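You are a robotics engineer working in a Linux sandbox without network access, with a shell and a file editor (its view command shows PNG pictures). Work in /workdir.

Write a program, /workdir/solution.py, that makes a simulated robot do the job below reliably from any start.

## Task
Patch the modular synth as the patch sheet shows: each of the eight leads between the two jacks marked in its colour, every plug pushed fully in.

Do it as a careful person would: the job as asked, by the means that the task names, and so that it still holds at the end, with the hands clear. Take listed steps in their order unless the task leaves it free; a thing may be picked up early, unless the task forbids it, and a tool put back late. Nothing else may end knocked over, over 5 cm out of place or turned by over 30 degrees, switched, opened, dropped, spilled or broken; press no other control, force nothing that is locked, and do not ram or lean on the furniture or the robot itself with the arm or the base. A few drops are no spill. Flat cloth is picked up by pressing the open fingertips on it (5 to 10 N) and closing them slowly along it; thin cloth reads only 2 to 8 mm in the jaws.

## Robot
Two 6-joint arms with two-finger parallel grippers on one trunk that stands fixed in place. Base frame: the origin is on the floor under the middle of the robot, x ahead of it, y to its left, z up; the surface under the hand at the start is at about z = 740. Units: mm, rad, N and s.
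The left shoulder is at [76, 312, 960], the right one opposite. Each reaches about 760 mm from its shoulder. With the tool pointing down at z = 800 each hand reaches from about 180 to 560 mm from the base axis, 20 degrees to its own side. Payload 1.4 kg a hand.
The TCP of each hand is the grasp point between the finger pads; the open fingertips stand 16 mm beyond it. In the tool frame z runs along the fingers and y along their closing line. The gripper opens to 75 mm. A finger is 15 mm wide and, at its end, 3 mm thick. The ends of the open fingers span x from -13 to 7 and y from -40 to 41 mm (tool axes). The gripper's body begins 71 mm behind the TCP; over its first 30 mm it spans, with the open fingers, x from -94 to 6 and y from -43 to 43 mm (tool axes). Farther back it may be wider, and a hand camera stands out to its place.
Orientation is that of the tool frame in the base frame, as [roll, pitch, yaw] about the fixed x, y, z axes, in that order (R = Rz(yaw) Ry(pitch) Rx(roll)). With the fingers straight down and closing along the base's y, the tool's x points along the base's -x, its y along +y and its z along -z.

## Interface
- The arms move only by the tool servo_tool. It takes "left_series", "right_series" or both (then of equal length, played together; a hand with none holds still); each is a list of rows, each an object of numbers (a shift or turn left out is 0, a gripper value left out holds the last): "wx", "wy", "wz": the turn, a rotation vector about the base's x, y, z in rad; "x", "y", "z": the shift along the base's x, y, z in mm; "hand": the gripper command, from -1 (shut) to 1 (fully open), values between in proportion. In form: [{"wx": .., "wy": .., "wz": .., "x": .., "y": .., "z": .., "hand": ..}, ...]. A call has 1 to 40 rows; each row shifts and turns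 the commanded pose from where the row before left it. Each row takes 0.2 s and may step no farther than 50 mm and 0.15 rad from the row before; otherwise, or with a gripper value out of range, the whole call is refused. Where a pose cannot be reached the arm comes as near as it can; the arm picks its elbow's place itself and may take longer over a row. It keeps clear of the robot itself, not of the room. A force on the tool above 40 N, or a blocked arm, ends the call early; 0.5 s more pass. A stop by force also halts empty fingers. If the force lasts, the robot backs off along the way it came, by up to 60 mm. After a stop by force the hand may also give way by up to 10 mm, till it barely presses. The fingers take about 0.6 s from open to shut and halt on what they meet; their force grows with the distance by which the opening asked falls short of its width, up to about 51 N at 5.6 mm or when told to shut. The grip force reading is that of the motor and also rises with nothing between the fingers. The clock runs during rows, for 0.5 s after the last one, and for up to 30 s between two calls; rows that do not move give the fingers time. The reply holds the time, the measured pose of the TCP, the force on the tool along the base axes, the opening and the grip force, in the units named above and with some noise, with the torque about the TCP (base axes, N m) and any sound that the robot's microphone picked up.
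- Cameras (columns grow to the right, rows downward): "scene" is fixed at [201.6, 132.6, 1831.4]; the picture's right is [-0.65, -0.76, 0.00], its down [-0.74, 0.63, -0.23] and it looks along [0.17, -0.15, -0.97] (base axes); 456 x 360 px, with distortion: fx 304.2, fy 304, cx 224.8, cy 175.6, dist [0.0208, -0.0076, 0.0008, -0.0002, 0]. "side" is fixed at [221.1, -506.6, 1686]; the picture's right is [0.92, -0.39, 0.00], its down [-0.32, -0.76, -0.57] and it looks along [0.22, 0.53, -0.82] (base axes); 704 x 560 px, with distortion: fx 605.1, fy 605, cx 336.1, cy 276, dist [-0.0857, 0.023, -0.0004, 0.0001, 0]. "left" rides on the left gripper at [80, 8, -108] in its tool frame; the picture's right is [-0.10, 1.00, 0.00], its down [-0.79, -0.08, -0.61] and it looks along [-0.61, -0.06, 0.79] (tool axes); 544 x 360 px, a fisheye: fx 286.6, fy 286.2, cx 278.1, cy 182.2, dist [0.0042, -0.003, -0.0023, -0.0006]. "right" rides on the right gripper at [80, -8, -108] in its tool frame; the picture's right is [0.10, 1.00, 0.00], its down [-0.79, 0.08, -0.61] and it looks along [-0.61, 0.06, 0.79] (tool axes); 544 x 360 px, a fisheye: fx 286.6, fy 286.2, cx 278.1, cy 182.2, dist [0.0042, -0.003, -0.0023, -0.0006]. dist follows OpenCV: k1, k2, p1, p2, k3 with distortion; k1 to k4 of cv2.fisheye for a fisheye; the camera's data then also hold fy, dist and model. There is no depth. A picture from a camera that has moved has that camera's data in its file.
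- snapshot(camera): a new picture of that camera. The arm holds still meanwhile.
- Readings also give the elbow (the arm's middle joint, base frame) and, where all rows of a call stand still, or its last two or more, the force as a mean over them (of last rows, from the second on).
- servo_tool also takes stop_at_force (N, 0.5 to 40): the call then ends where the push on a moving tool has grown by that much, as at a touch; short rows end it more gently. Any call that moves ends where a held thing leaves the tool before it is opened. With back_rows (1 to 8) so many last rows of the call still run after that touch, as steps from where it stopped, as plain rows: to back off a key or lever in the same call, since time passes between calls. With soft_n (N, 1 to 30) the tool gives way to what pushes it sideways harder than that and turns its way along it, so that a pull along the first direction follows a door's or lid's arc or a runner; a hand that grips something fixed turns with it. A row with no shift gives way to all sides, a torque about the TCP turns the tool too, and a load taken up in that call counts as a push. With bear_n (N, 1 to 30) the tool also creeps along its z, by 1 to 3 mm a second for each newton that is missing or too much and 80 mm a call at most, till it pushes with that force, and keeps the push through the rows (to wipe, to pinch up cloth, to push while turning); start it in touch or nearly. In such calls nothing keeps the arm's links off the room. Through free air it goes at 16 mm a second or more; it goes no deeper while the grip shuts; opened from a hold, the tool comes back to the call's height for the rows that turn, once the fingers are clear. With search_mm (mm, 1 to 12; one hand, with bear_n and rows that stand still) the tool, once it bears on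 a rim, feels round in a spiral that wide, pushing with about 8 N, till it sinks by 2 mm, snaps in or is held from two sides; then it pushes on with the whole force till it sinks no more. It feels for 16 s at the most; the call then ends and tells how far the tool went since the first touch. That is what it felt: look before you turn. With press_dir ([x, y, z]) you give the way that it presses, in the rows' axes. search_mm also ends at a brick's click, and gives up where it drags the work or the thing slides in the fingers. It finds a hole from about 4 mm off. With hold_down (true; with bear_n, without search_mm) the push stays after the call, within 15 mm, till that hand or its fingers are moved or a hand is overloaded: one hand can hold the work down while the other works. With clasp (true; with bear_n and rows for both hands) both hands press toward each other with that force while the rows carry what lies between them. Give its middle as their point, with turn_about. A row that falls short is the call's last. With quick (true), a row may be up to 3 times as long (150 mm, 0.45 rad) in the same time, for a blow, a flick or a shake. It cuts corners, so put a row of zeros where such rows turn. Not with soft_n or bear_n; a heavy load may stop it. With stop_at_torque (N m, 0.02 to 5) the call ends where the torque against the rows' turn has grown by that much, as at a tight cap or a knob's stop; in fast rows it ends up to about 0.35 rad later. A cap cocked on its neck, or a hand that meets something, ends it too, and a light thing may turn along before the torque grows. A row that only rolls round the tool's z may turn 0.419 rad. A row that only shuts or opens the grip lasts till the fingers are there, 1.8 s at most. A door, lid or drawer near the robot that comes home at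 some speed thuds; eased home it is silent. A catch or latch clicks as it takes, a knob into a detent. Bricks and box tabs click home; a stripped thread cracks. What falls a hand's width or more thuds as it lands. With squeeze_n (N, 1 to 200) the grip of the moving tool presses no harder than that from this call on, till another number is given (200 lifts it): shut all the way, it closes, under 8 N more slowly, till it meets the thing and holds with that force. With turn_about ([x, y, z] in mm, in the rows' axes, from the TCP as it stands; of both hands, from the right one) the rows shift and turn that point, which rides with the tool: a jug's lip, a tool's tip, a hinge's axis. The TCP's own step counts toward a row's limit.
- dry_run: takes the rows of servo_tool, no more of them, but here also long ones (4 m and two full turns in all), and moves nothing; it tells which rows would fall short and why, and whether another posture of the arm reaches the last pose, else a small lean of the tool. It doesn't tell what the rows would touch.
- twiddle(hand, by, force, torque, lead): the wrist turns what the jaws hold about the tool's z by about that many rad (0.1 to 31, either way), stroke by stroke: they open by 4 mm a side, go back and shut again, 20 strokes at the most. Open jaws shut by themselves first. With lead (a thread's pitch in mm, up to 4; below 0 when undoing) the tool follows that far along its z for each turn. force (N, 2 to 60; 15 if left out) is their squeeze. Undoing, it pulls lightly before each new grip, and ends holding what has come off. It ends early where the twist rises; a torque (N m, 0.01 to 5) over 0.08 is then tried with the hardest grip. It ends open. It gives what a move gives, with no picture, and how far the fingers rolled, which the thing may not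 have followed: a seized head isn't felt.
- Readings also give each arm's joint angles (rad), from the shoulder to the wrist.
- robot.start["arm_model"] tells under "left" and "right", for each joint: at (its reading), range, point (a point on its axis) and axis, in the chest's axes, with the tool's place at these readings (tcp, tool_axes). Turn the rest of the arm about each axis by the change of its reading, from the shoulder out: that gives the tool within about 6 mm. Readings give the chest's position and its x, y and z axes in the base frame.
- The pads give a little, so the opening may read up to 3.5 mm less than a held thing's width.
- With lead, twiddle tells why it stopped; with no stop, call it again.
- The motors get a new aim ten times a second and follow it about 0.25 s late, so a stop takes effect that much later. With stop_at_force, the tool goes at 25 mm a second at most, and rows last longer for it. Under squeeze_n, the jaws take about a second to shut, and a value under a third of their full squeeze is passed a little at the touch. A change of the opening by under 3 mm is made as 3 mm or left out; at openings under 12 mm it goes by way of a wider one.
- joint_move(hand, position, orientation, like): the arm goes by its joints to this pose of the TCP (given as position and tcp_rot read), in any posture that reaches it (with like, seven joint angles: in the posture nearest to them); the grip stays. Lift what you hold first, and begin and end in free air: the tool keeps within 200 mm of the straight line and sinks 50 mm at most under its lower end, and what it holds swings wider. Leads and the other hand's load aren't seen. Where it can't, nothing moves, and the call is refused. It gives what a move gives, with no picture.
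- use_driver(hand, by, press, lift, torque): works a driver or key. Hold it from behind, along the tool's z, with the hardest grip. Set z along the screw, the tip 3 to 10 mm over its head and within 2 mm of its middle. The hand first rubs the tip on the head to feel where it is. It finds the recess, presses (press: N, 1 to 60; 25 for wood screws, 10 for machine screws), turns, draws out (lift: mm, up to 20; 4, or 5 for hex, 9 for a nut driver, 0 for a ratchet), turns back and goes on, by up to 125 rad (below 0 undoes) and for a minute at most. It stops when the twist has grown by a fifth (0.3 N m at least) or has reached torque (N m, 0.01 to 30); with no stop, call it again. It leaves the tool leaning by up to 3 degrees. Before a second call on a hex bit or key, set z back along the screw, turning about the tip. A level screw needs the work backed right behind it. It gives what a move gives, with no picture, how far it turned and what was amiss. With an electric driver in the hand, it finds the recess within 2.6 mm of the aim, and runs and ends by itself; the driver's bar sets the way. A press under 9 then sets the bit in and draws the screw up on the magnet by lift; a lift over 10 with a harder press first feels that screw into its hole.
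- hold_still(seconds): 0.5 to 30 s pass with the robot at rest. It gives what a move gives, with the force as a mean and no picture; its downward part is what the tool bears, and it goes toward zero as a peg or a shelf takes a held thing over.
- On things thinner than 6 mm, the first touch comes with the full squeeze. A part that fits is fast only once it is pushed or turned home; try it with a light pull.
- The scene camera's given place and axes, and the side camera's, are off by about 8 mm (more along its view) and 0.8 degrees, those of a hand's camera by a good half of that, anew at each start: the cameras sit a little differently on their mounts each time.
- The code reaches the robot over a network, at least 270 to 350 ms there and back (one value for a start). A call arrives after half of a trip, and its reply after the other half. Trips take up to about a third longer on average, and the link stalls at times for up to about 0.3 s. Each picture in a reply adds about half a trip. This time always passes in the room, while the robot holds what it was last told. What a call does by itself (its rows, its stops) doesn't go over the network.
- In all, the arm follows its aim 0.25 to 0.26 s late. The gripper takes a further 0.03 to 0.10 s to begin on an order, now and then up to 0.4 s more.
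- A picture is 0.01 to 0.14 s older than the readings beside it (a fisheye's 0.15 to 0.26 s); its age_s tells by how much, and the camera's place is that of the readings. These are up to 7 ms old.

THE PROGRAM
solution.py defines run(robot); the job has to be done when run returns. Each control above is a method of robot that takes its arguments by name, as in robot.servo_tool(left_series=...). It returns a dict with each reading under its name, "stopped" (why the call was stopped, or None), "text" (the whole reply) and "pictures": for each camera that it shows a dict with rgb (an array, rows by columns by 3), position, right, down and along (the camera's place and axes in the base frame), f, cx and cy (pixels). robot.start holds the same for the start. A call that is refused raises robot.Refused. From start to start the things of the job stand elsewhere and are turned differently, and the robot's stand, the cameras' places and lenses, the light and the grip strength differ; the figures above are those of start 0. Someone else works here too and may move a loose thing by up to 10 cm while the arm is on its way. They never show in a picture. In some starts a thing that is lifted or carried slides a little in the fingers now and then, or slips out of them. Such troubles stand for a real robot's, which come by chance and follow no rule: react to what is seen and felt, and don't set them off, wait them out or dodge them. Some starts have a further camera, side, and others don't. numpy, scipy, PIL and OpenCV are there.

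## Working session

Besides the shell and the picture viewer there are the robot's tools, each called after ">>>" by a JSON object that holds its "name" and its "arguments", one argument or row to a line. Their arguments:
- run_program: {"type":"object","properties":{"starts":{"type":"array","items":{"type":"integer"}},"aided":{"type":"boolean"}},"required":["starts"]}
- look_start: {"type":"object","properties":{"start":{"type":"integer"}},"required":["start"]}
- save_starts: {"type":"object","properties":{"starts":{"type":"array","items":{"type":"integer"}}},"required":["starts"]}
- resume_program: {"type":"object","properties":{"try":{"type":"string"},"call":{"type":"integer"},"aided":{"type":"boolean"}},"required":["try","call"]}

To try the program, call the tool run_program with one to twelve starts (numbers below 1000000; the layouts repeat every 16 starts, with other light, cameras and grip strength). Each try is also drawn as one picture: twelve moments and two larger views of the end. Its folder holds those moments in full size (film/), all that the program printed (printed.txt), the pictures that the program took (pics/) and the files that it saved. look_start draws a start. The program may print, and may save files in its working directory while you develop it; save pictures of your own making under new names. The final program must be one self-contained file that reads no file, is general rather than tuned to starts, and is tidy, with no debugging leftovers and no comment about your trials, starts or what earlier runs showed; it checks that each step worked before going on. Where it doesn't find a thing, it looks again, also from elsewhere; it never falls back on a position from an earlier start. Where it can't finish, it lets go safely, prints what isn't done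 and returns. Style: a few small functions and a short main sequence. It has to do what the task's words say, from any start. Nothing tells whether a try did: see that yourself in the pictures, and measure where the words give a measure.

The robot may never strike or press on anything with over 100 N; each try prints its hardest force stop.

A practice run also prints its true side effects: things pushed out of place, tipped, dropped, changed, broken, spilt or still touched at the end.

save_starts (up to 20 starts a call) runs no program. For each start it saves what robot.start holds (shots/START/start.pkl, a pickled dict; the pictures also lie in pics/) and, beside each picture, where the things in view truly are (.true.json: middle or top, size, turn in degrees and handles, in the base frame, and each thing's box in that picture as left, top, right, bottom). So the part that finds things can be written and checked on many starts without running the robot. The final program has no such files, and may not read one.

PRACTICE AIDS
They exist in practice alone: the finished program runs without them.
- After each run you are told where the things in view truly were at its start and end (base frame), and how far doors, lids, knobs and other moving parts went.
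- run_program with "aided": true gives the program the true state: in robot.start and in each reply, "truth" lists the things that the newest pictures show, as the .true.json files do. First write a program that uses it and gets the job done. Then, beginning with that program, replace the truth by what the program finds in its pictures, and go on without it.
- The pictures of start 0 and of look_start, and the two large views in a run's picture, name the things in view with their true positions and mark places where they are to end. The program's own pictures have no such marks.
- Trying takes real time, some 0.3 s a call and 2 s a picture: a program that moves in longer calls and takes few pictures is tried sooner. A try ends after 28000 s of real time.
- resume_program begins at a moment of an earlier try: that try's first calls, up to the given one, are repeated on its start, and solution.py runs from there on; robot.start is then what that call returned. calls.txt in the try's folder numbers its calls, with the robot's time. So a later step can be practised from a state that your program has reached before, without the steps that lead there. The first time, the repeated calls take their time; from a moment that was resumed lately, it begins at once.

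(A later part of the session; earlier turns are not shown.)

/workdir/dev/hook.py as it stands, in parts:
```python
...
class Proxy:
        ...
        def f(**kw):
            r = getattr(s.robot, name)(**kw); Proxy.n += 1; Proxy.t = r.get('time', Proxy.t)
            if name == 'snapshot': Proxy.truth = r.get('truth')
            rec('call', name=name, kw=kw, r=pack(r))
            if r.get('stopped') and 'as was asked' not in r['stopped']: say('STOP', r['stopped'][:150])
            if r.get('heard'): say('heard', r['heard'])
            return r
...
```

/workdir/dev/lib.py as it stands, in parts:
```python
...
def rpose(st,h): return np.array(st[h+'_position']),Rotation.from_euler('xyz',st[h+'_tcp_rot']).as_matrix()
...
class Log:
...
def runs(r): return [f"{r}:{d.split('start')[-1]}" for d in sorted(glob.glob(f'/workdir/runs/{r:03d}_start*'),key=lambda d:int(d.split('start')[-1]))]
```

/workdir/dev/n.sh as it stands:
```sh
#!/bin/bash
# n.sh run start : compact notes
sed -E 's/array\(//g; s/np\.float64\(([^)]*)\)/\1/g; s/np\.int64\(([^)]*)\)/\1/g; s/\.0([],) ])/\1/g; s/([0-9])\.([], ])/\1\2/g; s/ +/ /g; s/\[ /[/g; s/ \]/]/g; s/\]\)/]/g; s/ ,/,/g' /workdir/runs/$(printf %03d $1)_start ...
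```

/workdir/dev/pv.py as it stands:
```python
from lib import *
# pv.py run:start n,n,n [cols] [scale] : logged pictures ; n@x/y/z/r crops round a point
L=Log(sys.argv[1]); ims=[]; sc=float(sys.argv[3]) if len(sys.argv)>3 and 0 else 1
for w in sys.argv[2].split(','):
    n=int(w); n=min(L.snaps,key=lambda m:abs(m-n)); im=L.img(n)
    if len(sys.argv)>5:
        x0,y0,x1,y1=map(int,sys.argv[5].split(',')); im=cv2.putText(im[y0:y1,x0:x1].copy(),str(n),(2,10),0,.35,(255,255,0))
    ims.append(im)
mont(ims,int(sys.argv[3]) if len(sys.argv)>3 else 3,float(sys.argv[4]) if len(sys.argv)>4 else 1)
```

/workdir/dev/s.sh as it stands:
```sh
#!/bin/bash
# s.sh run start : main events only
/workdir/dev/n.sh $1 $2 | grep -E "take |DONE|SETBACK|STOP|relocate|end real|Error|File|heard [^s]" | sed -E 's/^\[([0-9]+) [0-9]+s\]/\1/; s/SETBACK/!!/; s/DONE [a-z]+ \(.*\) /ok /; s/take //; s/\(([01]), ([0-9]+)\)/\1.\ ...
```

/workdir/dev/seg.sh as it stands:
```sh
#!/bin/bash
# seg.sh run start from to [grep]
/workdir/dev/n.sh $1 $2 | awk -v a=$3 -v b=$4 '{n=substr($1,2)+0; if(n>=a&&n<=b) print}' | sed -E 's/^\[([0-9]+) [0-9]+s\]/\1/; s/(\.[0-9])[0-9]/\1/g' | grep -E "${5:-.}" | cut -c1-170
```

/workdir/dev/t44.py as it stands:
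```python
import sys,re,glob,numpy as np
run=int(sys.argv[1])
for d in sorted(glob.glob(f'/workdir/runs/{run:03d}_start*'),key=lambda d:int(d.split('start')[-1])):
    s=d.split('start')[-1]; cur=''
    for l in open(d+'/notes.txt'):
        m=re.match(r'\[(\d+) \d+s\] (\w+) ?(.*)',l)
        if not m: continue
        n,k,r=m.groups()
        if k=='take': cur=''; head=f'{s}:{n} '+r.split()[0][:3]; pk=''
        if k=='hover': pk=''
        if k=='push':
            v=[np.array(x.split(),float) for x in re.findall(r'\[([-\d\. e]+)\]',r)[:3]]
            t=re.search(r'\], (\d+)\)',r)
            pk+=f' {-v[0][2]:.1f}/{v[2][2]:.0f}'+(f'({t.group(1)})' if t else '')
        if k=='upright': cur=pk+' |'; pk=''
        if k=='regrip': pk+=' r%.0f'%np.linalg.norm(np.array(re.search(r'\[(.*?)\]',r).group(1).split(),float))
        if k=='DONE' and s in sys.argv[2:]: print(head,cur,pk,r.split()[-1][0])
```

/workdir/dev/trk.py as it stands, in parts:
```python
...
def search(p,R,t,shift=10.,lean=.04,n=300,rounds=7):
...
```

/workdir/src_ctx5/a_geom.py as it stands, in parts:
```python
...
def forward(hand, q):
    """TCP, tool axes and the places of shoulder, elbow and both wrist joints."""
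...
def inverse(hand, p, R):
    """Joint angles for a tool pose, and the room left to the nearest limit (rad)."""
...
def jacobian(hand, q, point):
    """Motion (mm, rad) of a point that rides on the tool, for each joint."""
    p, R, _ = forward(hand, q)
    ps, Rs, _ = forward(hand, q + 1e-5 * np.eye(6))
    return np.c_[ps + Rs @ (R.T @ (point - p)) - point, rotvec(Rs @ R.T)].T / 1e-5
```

```bash
cd /workdir; for s in 1 2 4 5 6 7; do dev/s.sh 22 $s; done; python dev/t44.py 22 1 2 4 5 6 7; dev/seg.sh 22 1 0 45 'sheet|survey' 
```

```text
43 red left 1.2;113 ok;118 red left 0.1;185 ok;187 relocate blue left;215 blue left 1.8;285 ok;290 blue right 0.5;302 !! next_step ['blue'] the grip is too shallow;316 blue right 0.5;327 !! next_step ['blue'] the plug was missed;336 blue right 0.5;347 !! next_step ['blue'] the plug was missed;354 blue right 0.5;364 !! next_step ['blue'] the plug was missed;370 end real 722.21;
38 red left 1.2;118 ok;123 red left 0.1;182 ok;184 relocate blue left;210 blue left 1.8;274 ok;279 blue left 0.5;339 ok;340 end real 698.65;
39 red left 1.2;99 ok;103 red left 0.1;161 ok;163 relocate blue left;188 blue left 1.8;215 !! next_step ['blue'] the plug cannot be brought to the jack as it is held;232 blue left 1.8;294 ok;299 blue left 0.5;311 !! next_step ['blue'] the grip is too shallow;325 blue left 0.5;337 !! next_step ['blue'] the grip is too shallow;350 blue left 0.5;415 ok;416 end real 1020.31;
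36 red left 1.2;47 !! next_step ['red'] the plug was missed;54 red left 1.2;65 !! next_step ['red'] the plug was missed;72 red left 1.2;83 !! next_step ['red'] the plug was missed;90 red left 1.2;151 ok;156 red left 0.1;214 ok;216 blue left 1.8;280 ok;285 blue right 0.5;346 ok;347 end real 720.9;
36 red left 1.2;98 ok;109 red right 0.1;120 !! next_step ['red'] the grip is too shallow;136 red right 0.1;195 ok;198 !! next_step ['blue'] no plug can be reached;232 !! next_step ['blue'] no plug can be reached;246 !! next_step ['blue'] no plug can be reached;250 !! next_step ['blue'] no plug can be reached;256 !! next_step ['blue'] no plug can be reached;268 !! next_step ['blue'] no plug can be reached;272 end real 569.72;
37 red left 1.2;100 ok;108 red right 0.1;121 !! next_step ['red'] the plug was missed;131 relocate red right;161 red right 0.1;221 ok;224 !! next_step ['blue'] no plug can be reached;228 !! next_step ['blue'] no plug can be reached;234 !! next_step ['blue'] no plug can be reached;238 !! next_step ['blue'] no plug can be reached;244 !! next_step ['blue'] no plug can be reached;252 !! next_step ['blue'] no plug can be reached;256 end real 524.26;
1:43 red  1.1/5(2) 3.9/4(2) 7.8/8(2) |  r5 r5 r3 r3 2.7/7(2) 3.9/8(2) 5.5/12(2) 9.6/17(2) T
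1:118 red  0.5/4(2) 0.6/7(3) 3.2/6(2) 6.5/7(2) |  r3 r4 r1 7.4/-0(2) 7.9/2(2) 8.9/9(2) 11.9/11(2) 15.1/18(2) T
1:215 blu  0.9/4(1) 4.6/6(1) 7.9/8(1) |  r6 r8 r1 7.5/-0(1) 7.7/6(1) 8.6/10(1) 13.7/12(1) T
2:38 red  2.9/2(1) 8.3/6(0) |  r5 r1 8.0/6(0) 10.6/10(0) 14.1/16(0) T
2:123 red  3.1/3(1) 5.7/3(1) 8.8/8(0) |  r5 r0 9.1/8(0) 9.8/11(0) 13.7/12(0) T
2:210 blu  2.2/2(5) 7.3/6(5) |  r10 r5 r1 7.1/5(1) 8.9/8(2) 11.5/13(2) 16.6/16(2) T
2:279 blu  1.6/4(2) 4.9/6(2) 8.1/11(2) |  r8 r2 10.0/6(2) 10.1/10(2) 11.1/15(2) 14.7/17(2) T
4:39 red  1.8/3(2) 6.4/3(0) 10.0/12(1) |  r11 r0 11.6/4(0) 11.7/8(0) 13.9/11(0) 16.6/18(0) T
4:103 red  1.6/2(2) 5.2/4(2) 8.3/7(2) |  r10 r1 10.4/3(1) 11.6/11(1) 15.6/10(1) T
4:232 blu  0.3/4(7) 5.1/5(3) 11.2/10(1) |  r17 r8 r1 9.9/6(1) 11.8/10(1) T
4:350 blu  1.2/4(1) 2.9/4(2) 6.2/5(2) 9.6/12(2) |  r9 r2 r1 9.4/6(1) 9.6/12(1) 13.6/13(1) T
5:90 red  3.4/3(3) 5.9/5(3) 8.0/10(2) |  r3 r1 8.5/8(1) 9.0/10(0) 12.1/10(0) T
5:156 red  2.7/3(0) 4.7/4(0) 8.0/5(0) |  r2 7.3/4(1) 8.8/8(1) 9.7/12(1) 13.9/12(1) T
5:216 blu  1.9/1(3) 6.8/4(3) |  r3 r3 r3 r2 7.9/1(1) 9.7/7(1) 11.9/10(1) 16.1/15(1) T
5:285 blu  2.6/2(1) 4.6/6(1) 8.1/9(1) |  r3 r2 8.3/4(2) 8.4/8(3) 9.3/14(2) 9.9/20(2) 13.6/20(2) T
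6:36 red  1.9/1(1) 4.4/8(1) 7.6/9(1) |  r5 r1 7.5/6(1) 8.1/12(1) 9.2/16(1) 13.7/17(1) T
6:136 red  1.6/4(2) 5.1/5(2) 9.4/10(2) |  r5 r2 10.2/5(1) 10.7/13(0) 11.5/15(1) 15.1/16(1) T
7:37 red  0.7/4(1) 3.5/6(1) 6.9/5(1) |  r4 r0 7.5/6(2) 9.1/11(2) 9.6/14(2) 13.8/13(2) T
7:161 red  1.1/4(1) 5.4/4(1) 8.8/12(1) |  r1 10.8/4(1) 11.0/10(1) 11.5/15(1) 15.7/17(1) T
14 sheet 154 False
17 sheet 128 False
20 sheet 160 True
22 sheet 157 True
40 survey {'red': ([518, 228], 0.7), 'yellow': ([357, -313], 0.6), 'green': ([398, 112], 0.7), 'purple': ([385, -231], 0.8), 'pink': ([377, 233], 0.9), 'blue': ([606, 221
```

```bash
cd /workdir; dev/seg.sh 22 1 286 348 'found|met|closer|down|opening|lay'| cut -c1-150; echo; dev/seg.sh 22 5 34 66 'found|met|closer|down|opening|lay' | cut -c1-200
```

```text
287 met 174 []
290 met 163 [0.7]
290 found blue [([448, -133, 762], -162, 58, 0.7)] [([447, -131, 760], 32), ([517, -127, 803], 0)]
292 met 158
294 closer [0.0 1.3 -0.3] 1.3 0.9
296 closer [-0.5 0.4 -0.9] 0.8 0.9
298 down 5.3 0.7 [-3.6 -2.5 1.2]
299 down 5.1 0.7 [-2.4 1.5 4.4]
301 opening 8.5 tip [15.5 0 29.7] slant 56.1 cost 3.4 way [0.8 -0.2 -0.4] short 5.1 28.0
303 lay [408.7 -114.6 757.4] 172.0 42.9 0.4
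306 down 8.4 0.4 [-2.8 -1.8 1.5]
307 down 6.0 0.2 [-3.2 -0.3 0.5]
308 down 2.5 0.8 [0 0.1 3.7]
309 down 2.3 1.1 [2.4 1 8.9]
314 met 164 []
316 met 188 [0.7]
316 found blue [([406, -134, 759], 134, 38, 0.7)] [([406, -131, 756], 47), ([517, -127, 803], 0)]
318 met 131
320 closer [0.5 -0.8 0.4] 0.8 0.9
322 closer [0.3 0.0 0.2] 1.0 0.9
324 down 4.4 -0.0 [-2.9 -0.7 3.2]
325 down 3.2 -0.3 [-2.3 -1 7.4]
327 opening 0 tip [15.2 0 31.2] slant 48.8 cost 0.1 way [0.6 -0.1 -0.7] short 3.2 28.0
334 met 158 []
336 met 214 [0.8]
336 found blue [([411, -128, 756], 134, 30, 0.8)] [([410, -125, 753], 57), ([517, -127, 803], 0)]
338 met 127
340 closer [0.7 0.2 0.7] 0.7 0.8
342 closer [0.1 -0.3 0.1] 0.3 0.9
344 down 3.8 -1.5 [-3.3 -0.6 3.5]
345 down 3.6 -1.1 [-3.2 -0.5 4.3]
347 opening 0 tip [15.5 0 28.1] slant 55.9 cost 1.0 way [0.6 -0.0 -0.7] short 3.6 28.0

36 found red [([392, 144, 744], -108, 0, 0.9), ([430, 132, 744], -109, 0, 0.9)] [([391, 143, 745], 90), ([429, 130, 745], 90)]
38 met 144
40 closer [0.1 -1.4 0.0] 1.9 1.0
42 closer [-1 -0.7 -0.0] 0.0 1.0
44 down 7.3 0.0 [-2.9 -0.4 3.4]
45 down 6.8 0.1 [2 0.8 8.7]
47 opening 6.5 tip [17.3 0 29.6] slant 53.7 cost 1 way [-0 0 -1] short 6.8 16.0
52 met 204 []
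54 met 174 [0.8]
54 found red [([431, 134, 744], -108, 0, 0.8), ([393, 146, 744], -106, 0, 0.8)] [([391, 143, 745], 90), ([429, 130, 745], 90)]
56 met 147
58 closer [-1.9 -3.5 -0] 1.5 1.0
60 closer [-0.6 -0.6 -0] 1.4 1.0
62 down 7.5 -0.5 [-1.4 0 4.9]
63 down 6.7 -0.3 [0.9 0.4 10.6]
65 opening 6.8 tip [16.7 0 29.1] slant 53.8 cost 0.9 way [-0 0 -1] short 6.7 16.0
```

```bash
cd /workdir/dev; python pv.py 22:1 294,296,301,320,322,326 3 1
```

```text
(no output)
```

View /workdir/v/b.png

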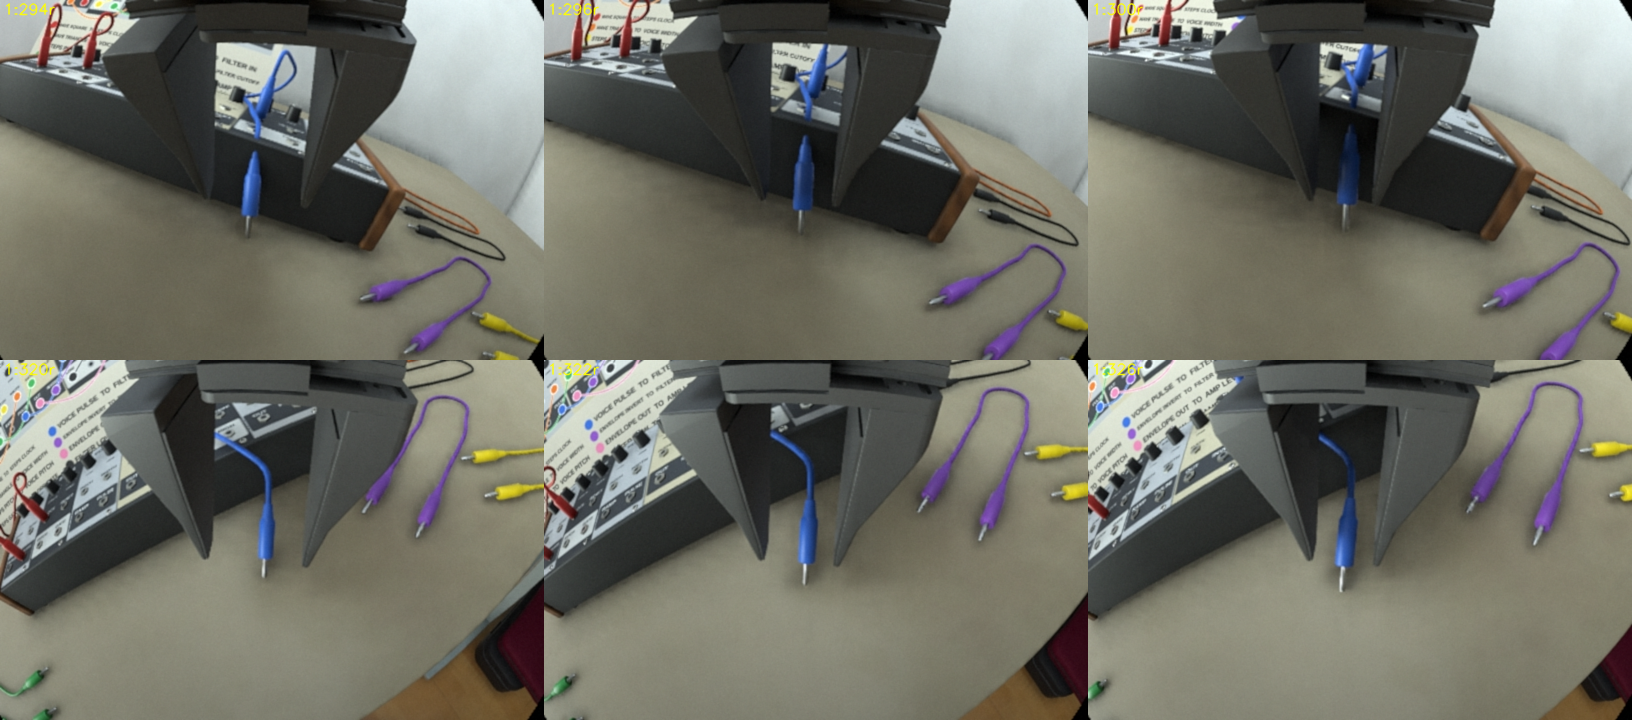

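```bash
cd /workdir/dev; cat > t48.py <<'E'
import sys,re,glob,numpy as np
run=int(sys.argv[1])
for d in sorted(glob.glob(f'/workdir/runs/{run:03d}_start*'),key=lambda d:int(d.split('start')[-1])):
    s=d.split('start')[-1]; cur=''
    if len(sys.argv)>2 and s not in sys.argv[2:]: continue
    for l in open(d+'/notes.txt'):
        m=re.match(r'\[(\d+) \d+s\] (\w+) ?(.*)',l)
        if not m: continue
        n,k,r=m.groups()
        if k in('take','relocate'): D=[]; head=f'{s}:{n} {k[0]} '+r.split()[0][:3]+' '+r.split()[1][0]
        if k=='down': D.append((float(r.split()[0]),np.array(re.search(r'\[(.*?)\]',r).group(1).split(),float)))
        if k=='opening':
            way=np.array(re.search(r'way \[(.*?)\]',r).group(1).split(),float)
            if cur: print(cur)
            cur=head+' op '+r.split()[0]+' sl%.0f'%float(re.search(r'slant (\S+)',r).group(1))+' wz%.1f '%way[2]+' '.join('%.1f/%.0f'%(a,-f@way) for a,f in D)
        if k=='side' and cur: print(cur,'S',*r.split()[:3]); cur=''
    if cur: print(cur)
E
python t48.py 22; python t48.py 21 0 3 | grep 'wz-1.0\|wz-0.9'
```

```text
1:43 t red l op 8.5 sl53 wz-1.0 8.1/1 4.9/2 0.9/1 -3.1/1 -6.8/3 -7.7/5 S 0.75 -1.5 0.71
1:118 t red l op 8.5 sl56 wz-0.7 6.3/2 4.4/6 3.6/13 S 2.25 1.5 0.65
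1:187 r blu l op 8.5 sl90 wz-1.0 7.5/-0 4.2/-0 1.6/1 -3.8/0 -4.9/2
1:215 t blu l op 8.5 sl53 wz-1.0 6.6/2 4.0/1 0.8/2 -1.3/3 -1.4/5 S -0.5 0.0 0.48
1:290 t blu r op 8.5 sl56 wz-0.5 5.3/3 5.1/4
1:316 t blu r op 0.0 sl49 wz-0.7 4.4/4 3.2/7
1:336 t blu r op 0.0 sl56 wz-0.8 3.9/5 3.7/5
1:354 t blu r op 0.0 sl52 wz-0.7 5.2/5
2:38 t red l op 8.2 sl53 wz-1.0 8.0/6 S 0.5 0.0 0.56
2:123 t red l op 8.4 sl53 wz-0.7 3.7/1 -1.4/4 -1.8/6 S 1.25 -1.5 0.65
2:184 r blu l op 8.2 sl89 wz-1.0 7.8/6 7.0/9
2:210 t blu l op 8.5 sl53 wz-1.0 7.1/2 5.4/2 5.0/5 S 0.75 -4.5 0.33
2:279 t blu l op 8.6 sl57 wz-0.5 -0.0/4 -3.5/4 S -0.25 -1.5 0.62
4:39 t red l op 8.2 sl53 wz-1.0 13.4/7 S 2.75 0.0 0.72
4:103 t red l op 8.6 sl57 wz-0.8 3.3/2 -0.1/3 -3.2/2 S -0.25 -1.5 0.46
4:163 r blu l op 8.2 sl90 wz-1.0 7.5/4 6.8/8
4:188 t blu l op 8.4 sl60 wz-1.0 10.4/8 S -4.25 6.0 0.65
4:232 t blu l op 8.6 sl54 wz-1.0 8.2/4 S -2.75 3.0 0.65
4:299 t blu l op 8.4 sl52 wz-0.8 11.4/12
4:325 t blu l op 8.4 sl53 wz-0.8 8.4/11
4:350 t blu l op 8.4 sl53 wz-0.8 3.0/7 S -2.25 -1.5 0.57
5:36 t red l op 6.5 sl54 wz-1.0 7.4/3 6.9/9
5:54 t red l op 6.8 sl54 wz-1.0 7.6/5 6.8/11
5:72 t red l op 7.0 sl54 wz-1.0 6.8/3 5.8/9
5:90 t red l op 8.4 sl47 wz-1.0 5.7/1 1.5/0 -1.4/3 -1.8/6 S -4.25 7.5 0.61
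5:156 t red l op 8.6 sl53 wz-0.8 1.7/2 -2.0/2 S 3.0 -3.0 0.64
5:216 t blu l op 8.2 sl54 wz-1.0 6.4/2 3.7/2 2.4/4 S -0.5 -3.0 0.37
5:285 t blu r op 8.6 sl57 wz-0.8 1.6/1 -2.5/2 S 5.25 -6.0 0.64
6:36 t red l op 8.7 sl54 wz-1.0 8.2/0 6.2/4 5.2/7 S 1.25 1.5 0.71
6:109 t red r op 8.7 sl61 wz-0.8 4.9/9
6:136 t red r op 8.7 sl49 wz-0.7 4.0/3 3.1/6 S 0.0 -6.0 0.51
7:37 t red l op 8.4 sl54 wz-1.0 6.2/0 3.0/1 0.1/1 -0.8/4 S 1.0 -1.5 0.72
7:108 t red r op 0.0 sl60 wz-0.9 10.4/14 8.0/18 7.0/20
7:131 r red r op 8.6 sl94 wz-0.9 2.7/2 -0.4/1 -4.0/2
7:161 t red r op 8.6 sl53 wz-0.7 3.0/3 -0.0/2 -1.4/6 S -0.25 -6.0 0.62
0:36 t red l op 8.3 sl53 wz-1.0 5.1/-1 4.0/2 S 3.0 1.5 0.55
0:165 t yel r op 8.1 sl52 wz-1.0 8.8/5 S 5.75 0.0 0.44
0:290 t ora r op 8.7 sl52 wz-1.0 7.1/3 7.0/4 S 2.25 -1.5 0.42
0:562 t gre l op 8.3 sl56 wz-1.0 6.3/5 S 4.75 3.0 0.51
0:714 t blu l op 8.5 sl52 wz-1.0 6.6/3 5.9/4 S 2.0 0.0 0.52
0:847 t pur r op 8.3 sl52 wz-1.0 6.5/2 4.3/3 3.8/8 S 3.5 4.5 0.32
0:958 r bla r op 7.8 sl70 wz-0.9 8.4/6
0:977 r bla l op 8.3 sl111 wz-1.0 4.8/0 0.4/2 -0.4/4
0:1000 r bla l op 8.3 sl89 wz-1.0 5.0/-1 2.3/-0 -0.5/1 -3.1/3 -3.9/10
0:1025 r bla l op 8.3 sl53 wz-1.0 6.2/3 5.5/6
3:36 t red l op 8.6 sl56 wz-1.0 7.4/1 7.1/2 S 4.25 0.0 0.63
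3:111 t yel r op 8.6 sl59 wz-1.0 7.1/1 4.4/0 2.3/5 1.8/10 S 5.5 -3.0 0.28
3:243 t ora r op 8.6 sl56 wz-1.0 8.4/1 5.7/2 1.7/2 1.0/2 S 3.0 0.0 0.45
3:395 t gre l op 8.6 sl56 wz-1.0 4.8/1 4.1/7 S 4.5 1.5 0.43
3:527 r blu l op 8.6 sl53 wz-1.0 8.4/5
3:546 t blu r op 8.6 sl59 wz-1.0 6.4/1 3.7/2 1.7/3 1.1/8 S 0.0 3.0 0.41
3:680 t blu l op 8.4 sl56 wz-0.9 6.3/3 5.4/6 S 4.75 -1.5 0.24
3:805 r pur l op 8.6 sl90 wz-1.0 8.4/-0 6.1/2 5.3/9
3:828 r pur r op 8.6 sl89 wz-1.0 4.4/2 0.8/1 -1.8/4 -2.6/10
3:856 t pur r op 0.0 sl60 wz-1.0 158.3/-1
3:868 t bla r op 7.6 sl53 wz-1.0 6.9/1 S 8.5 0.0 0.53
```

```bash
cd /workdir; dev/seg.sh 22 4 296 362 'found|met|closer|down|opening|lay'| cut -c1-140; dev/seg.sh 22 4 39 52 'found|met|closer|down|opening|lay'| cut -c1-140; dev/seg.sh 22 7 104 121 'found|met|closer|down|opening|lay'| cut -c1-140; cd dev; cat > t49.py <<'E'
from lib import *
L=Log(sys.argv[1]); a,b=map(int,sys.argv[2:4])
for n in range(a,b+1):
    c=L.calls[n]; r=c['r']
    if c['name']=='snapshot':
        l=L.looks.get(n); print(n,'look',l['hand'],l['met'],'moved',l['moved'].round(1),np.degrees(l['state']['arms'][l['hand']]['offset']).round(1)) if l else None
    else:
        h=[k for k in c['kw'] if k.endswith('series')][0].split('_')[0]; rows=c['kw'][h+'_series']
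        print(n,h[0],len(rows),np.round([sum(x.get(k,0) for x in rows) for k in 'xyz'],1),r[h+'_position'],r[h+'_force'],r[h+'_opening'])
E
python t49.py 22:4 300 310; python pv.py 22:4 301,303,305,309,329,335 3 1
```

```text
296 met 194 []
299 met 174 [0.7]
299 found blue [([429, 78, 754], -164, 30, 0.7)] [([553, 39, 804], 1), ([427, 75, 752], 61)]
302 met 0
304 closer [3.8 -5.3 2.5] 0.0 0.9
306 closer [1.3 -1.6 1.0] 0.1 0.9
308 down 11.3 0.2 [-6.3 2.3 10.5]
310 opening 8.4 tip [10.6 0 36.2] slant 51.9 cost 0.7 way [0.5 -0.1 -0.8] short 11.3 28.0
312 lay [443.4 48.5 757.4] 176.2 42.9 0.8
315 down 12.6 0.1 [-2.9 1.9 5.9]
322 met 187 []
325 met 178 [0.8]
325 found blue [([441, 49, 756], -157, 33, 0.8)] [([552, 39, 804], 0), ([439, 47, 754], 55)]
328 met 0
330 closer [4.1 -4.7 3.2] 0.6 0.9
332 closer [1.1 -1.8 1.2] 0.6 0.9
334 down 8.3 -0.1 [-6.2 2.4 8.7]
336 opening 8.4 tip [13.5 0 34.3] slant 52.6 cost 0.7 way [0.6 -0.1 -0.7] short 8.3 28.0
338 lay [443.4 48.5 757.4] 176.2 42.9 0.7
341 down 12.4 -0.5 [0.8 -0.8 6.6]
342 down 11.6 -0.0 [2.8 -2.4 10.5]
347 met 173 []
350 met 188 [0.8]
350 found blue [([444, 48, 756], -159, 36, 0.8)] [([552, 39, 804], 0), ([442, 46, 754], 53)]
353 met 0
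355 closer [3.4 -2.2 2.9] 0.4 0.9
357 closer [1.1 -1.1 1.1] 0.0 0.9
359 down 3.0 -0.6 [-4.3 1.4 5.3]
361 opening 8.4 tip [17.7 0 30.8] slant 52.7 cost 0.6 way [0.6 -0.1 -0.7] short 3.0 28.0
39 found red [([507, 370, 744], -77, 0, 0.8), ([546, 379, 744], -78, 0, 0.7)] [([508, 366, 745], 90), ([547, 375, 745], 90)]
41 met 0
43 closer [5.4 -0.3 0.2] 2.3 0.9
45 closer [1.1 1.1 0.0] 0.6 1.0
47 down 13.4 -0.5 [-2.8 0.7 7.4]
49 opening 8.2 tip [16.0 0 29.2] slant 52.9 cost 0.6 way [0 -0 -1] short 13.4 16.0
105 met 125 [0.5]
108 met 180 [0.7, 0.6, 0.5]
108 found red [([432, 104, 780], 151, 16, 0.7)] [([508, 79, 803], 1), ([432, 103, 774], 58)]
111 met 0
113 closer [-3.4 -1.4 -1.9] 9.6 0.7
115 closer [-1.5 0.1 -0.6] 0.5 0.7
117 down 10.4 6.8 [0.2 0.1 15.6]
118 down 8.0 4.7 [-0.6 -0.2 19.8]
119 down 7.0 3.5 [-1.9 -1.7 21.3]
121 opening 0 tip [14.2 0 28.8] slant 60.4 cost 5.6 way [0.3 0.1 -0.9] short 7.0 28.0
300 r 19 [-144.8 -397.   116.8] [262.9, -460.0, 969.9] [1.3, -0.4, 1.9] 0.0
301 l 21 [ 140.7 -379.8 -161.4] [401.2, 88.4, 816.7] [-1.1, -0.3, 0.7] 0.0
302 look left 0 moved [-0.  0.  0.] [ 0.5 -4.2  4.8 -4.7 -0.1  2.3]
303 l 5 [  7.9  -0.5 -22.2] [408.4, 87.8, 795.0] [-2.6, 1.6, 0.4] 44.4
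304 look left 0 moved [-0.  0.  0.] [ 0.5 -4.2  4.8 -4.7 -0.1  2.3]
305 l 4 [ 13.9  -3.2 -21.7] [422.2, 84.5, 772.7] [-0.3, 1.1, -0.1] 32.4
306 look left 0 moved [-0.  0.  0.] [ 0.5 -4.2  4.8 -4.7 -0.1  2.3]
307 l 4 [ 7.1 -2.6 -8.9] [426.6, 83.2, 768.3] [-4.7, 1.4, 7.5] 28.3
308 l 1 [ 1.9 -1.1 -3. ] [426.1, 82.7, 768.4] [-6.3, 2.3, 10.5] 28.3
309 look left 0 moved [-0.  0.  0.] [ 0.5 -4.2  4.8 -4.7 -0.1  2.3]
310 l 1 [0 0 0] [425.8, 82.9, 766.5] [-4.7, 2.3, 9.2] 8.4
```

View /workdir/v/b.png

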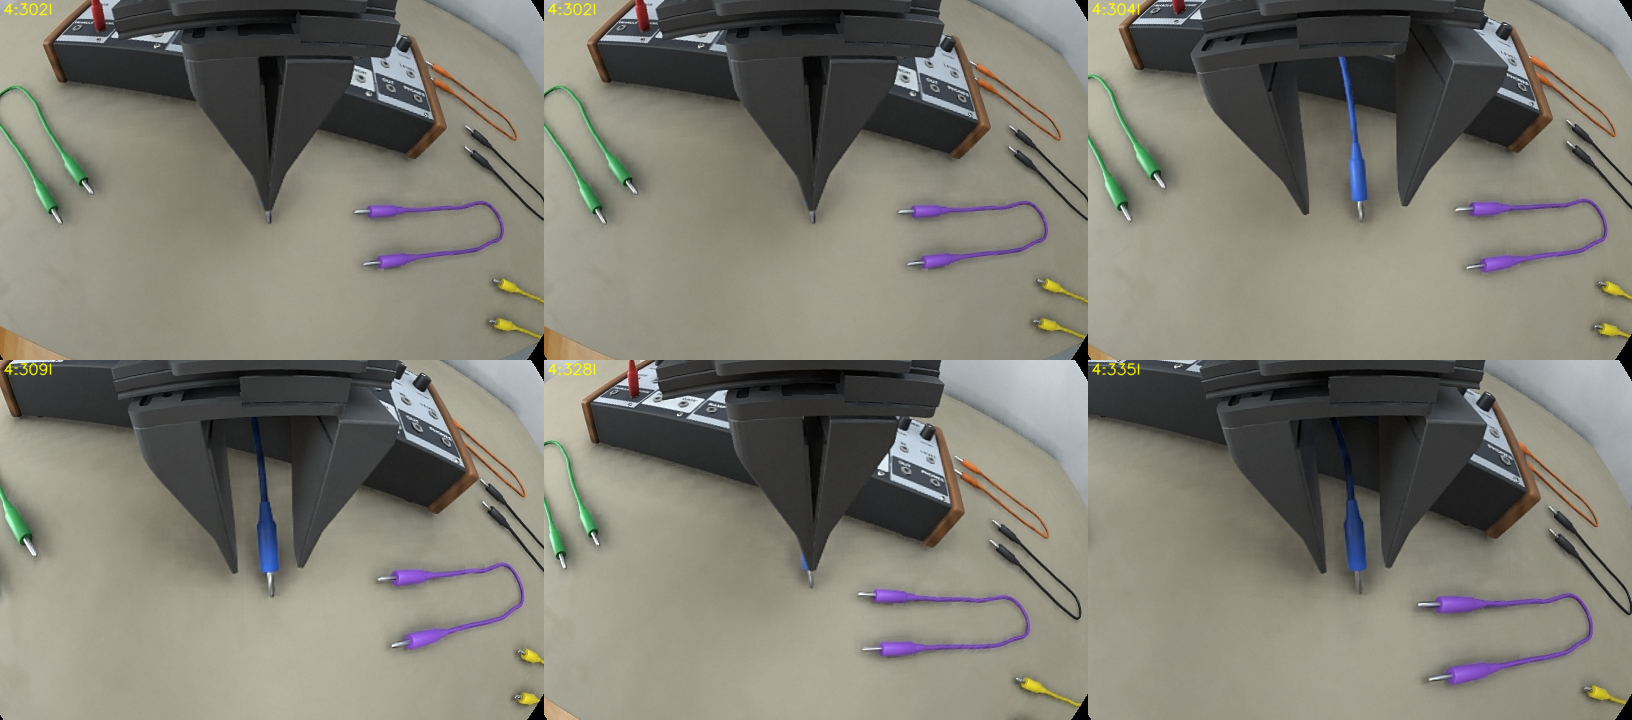

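```bash
cd /workdir/dev; cat > t50.py <<'E'
from lib import *
def data(r):
    L=Log(r); D={'left':[],'right':[]}
    for n,l in sorted(L.looks.items()):
        h=l['hand']; rr=L.calls[n]['r']
        if not l['met']: continue
        q=inverse(h,*rpose(rr,h))[0]; D[h].append((n,l['caller'],l['met'],q,l['state']['arms'][h]['offset'],rr[h+'_force']))
    return D
A={r:data(r) for r in runs(22)+runs(21)}
pickle.dump(A,open('/tmp/off.pk','wb'))
import matplotlib; matplotlib.use('Agg'); import matplotlib.pyplot as P
def tau(h,q):
    p,R,_=forward(h,q); c=p+R@[-30,0,-110.]
    return -jacobian(h,q,c)[2]
f,ax=P.subplots(4,6,figsize=(18,10))
for i,(r,h) in enumerate((('22:4','left'),('22:5','left'),('21:1','right'),('21:0','left'))):
    D=[d for d in A[r][h] if d[1] not in('press',)]
    T=np.array([tau(h,d[3]+d[4]) for d in D]); O=np.degrees([d[4] for d in D])
    for j in range(6): ax[i,j].scatter(T[:,j] if j else [d[3][0] for d in D],O[:,j],c=[d[2] for d in D],s=8); ax[i,j].set_title(f'{r}{h} {j}')
P.tight_layout(); P.savefig('/workdir/v/b.png',dpi=85)
E
python t50.py
```

```text
Traceback (most recent call last):
  File "/workdir/dev/t50.py", line 9, in <module>
    A={r:data(r) for r in runs(22)+runs(21)}
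         ~~~~^^^
  File "/workdir/dev/t50.py", line 7, in data
    q=inverse(h,*rpose(rr,h))[0]; D[h].append((n,l['caller'],l['met'],q,l['state']['arms'][h]['offset'],rr[h+'_force']))
                 ~~~~~^^^^^^
  File "/workdir/dev/lib.py", line 8, in rpose
    def rpose(st,h): return np.array(st[h+'_position']),Rotation.from_euler('xyz',st[h+'_tcp_rot']).as_matrix()
                                     ~~^^^^^^^^^^^^^^^
KeyError: 'left_position'
```

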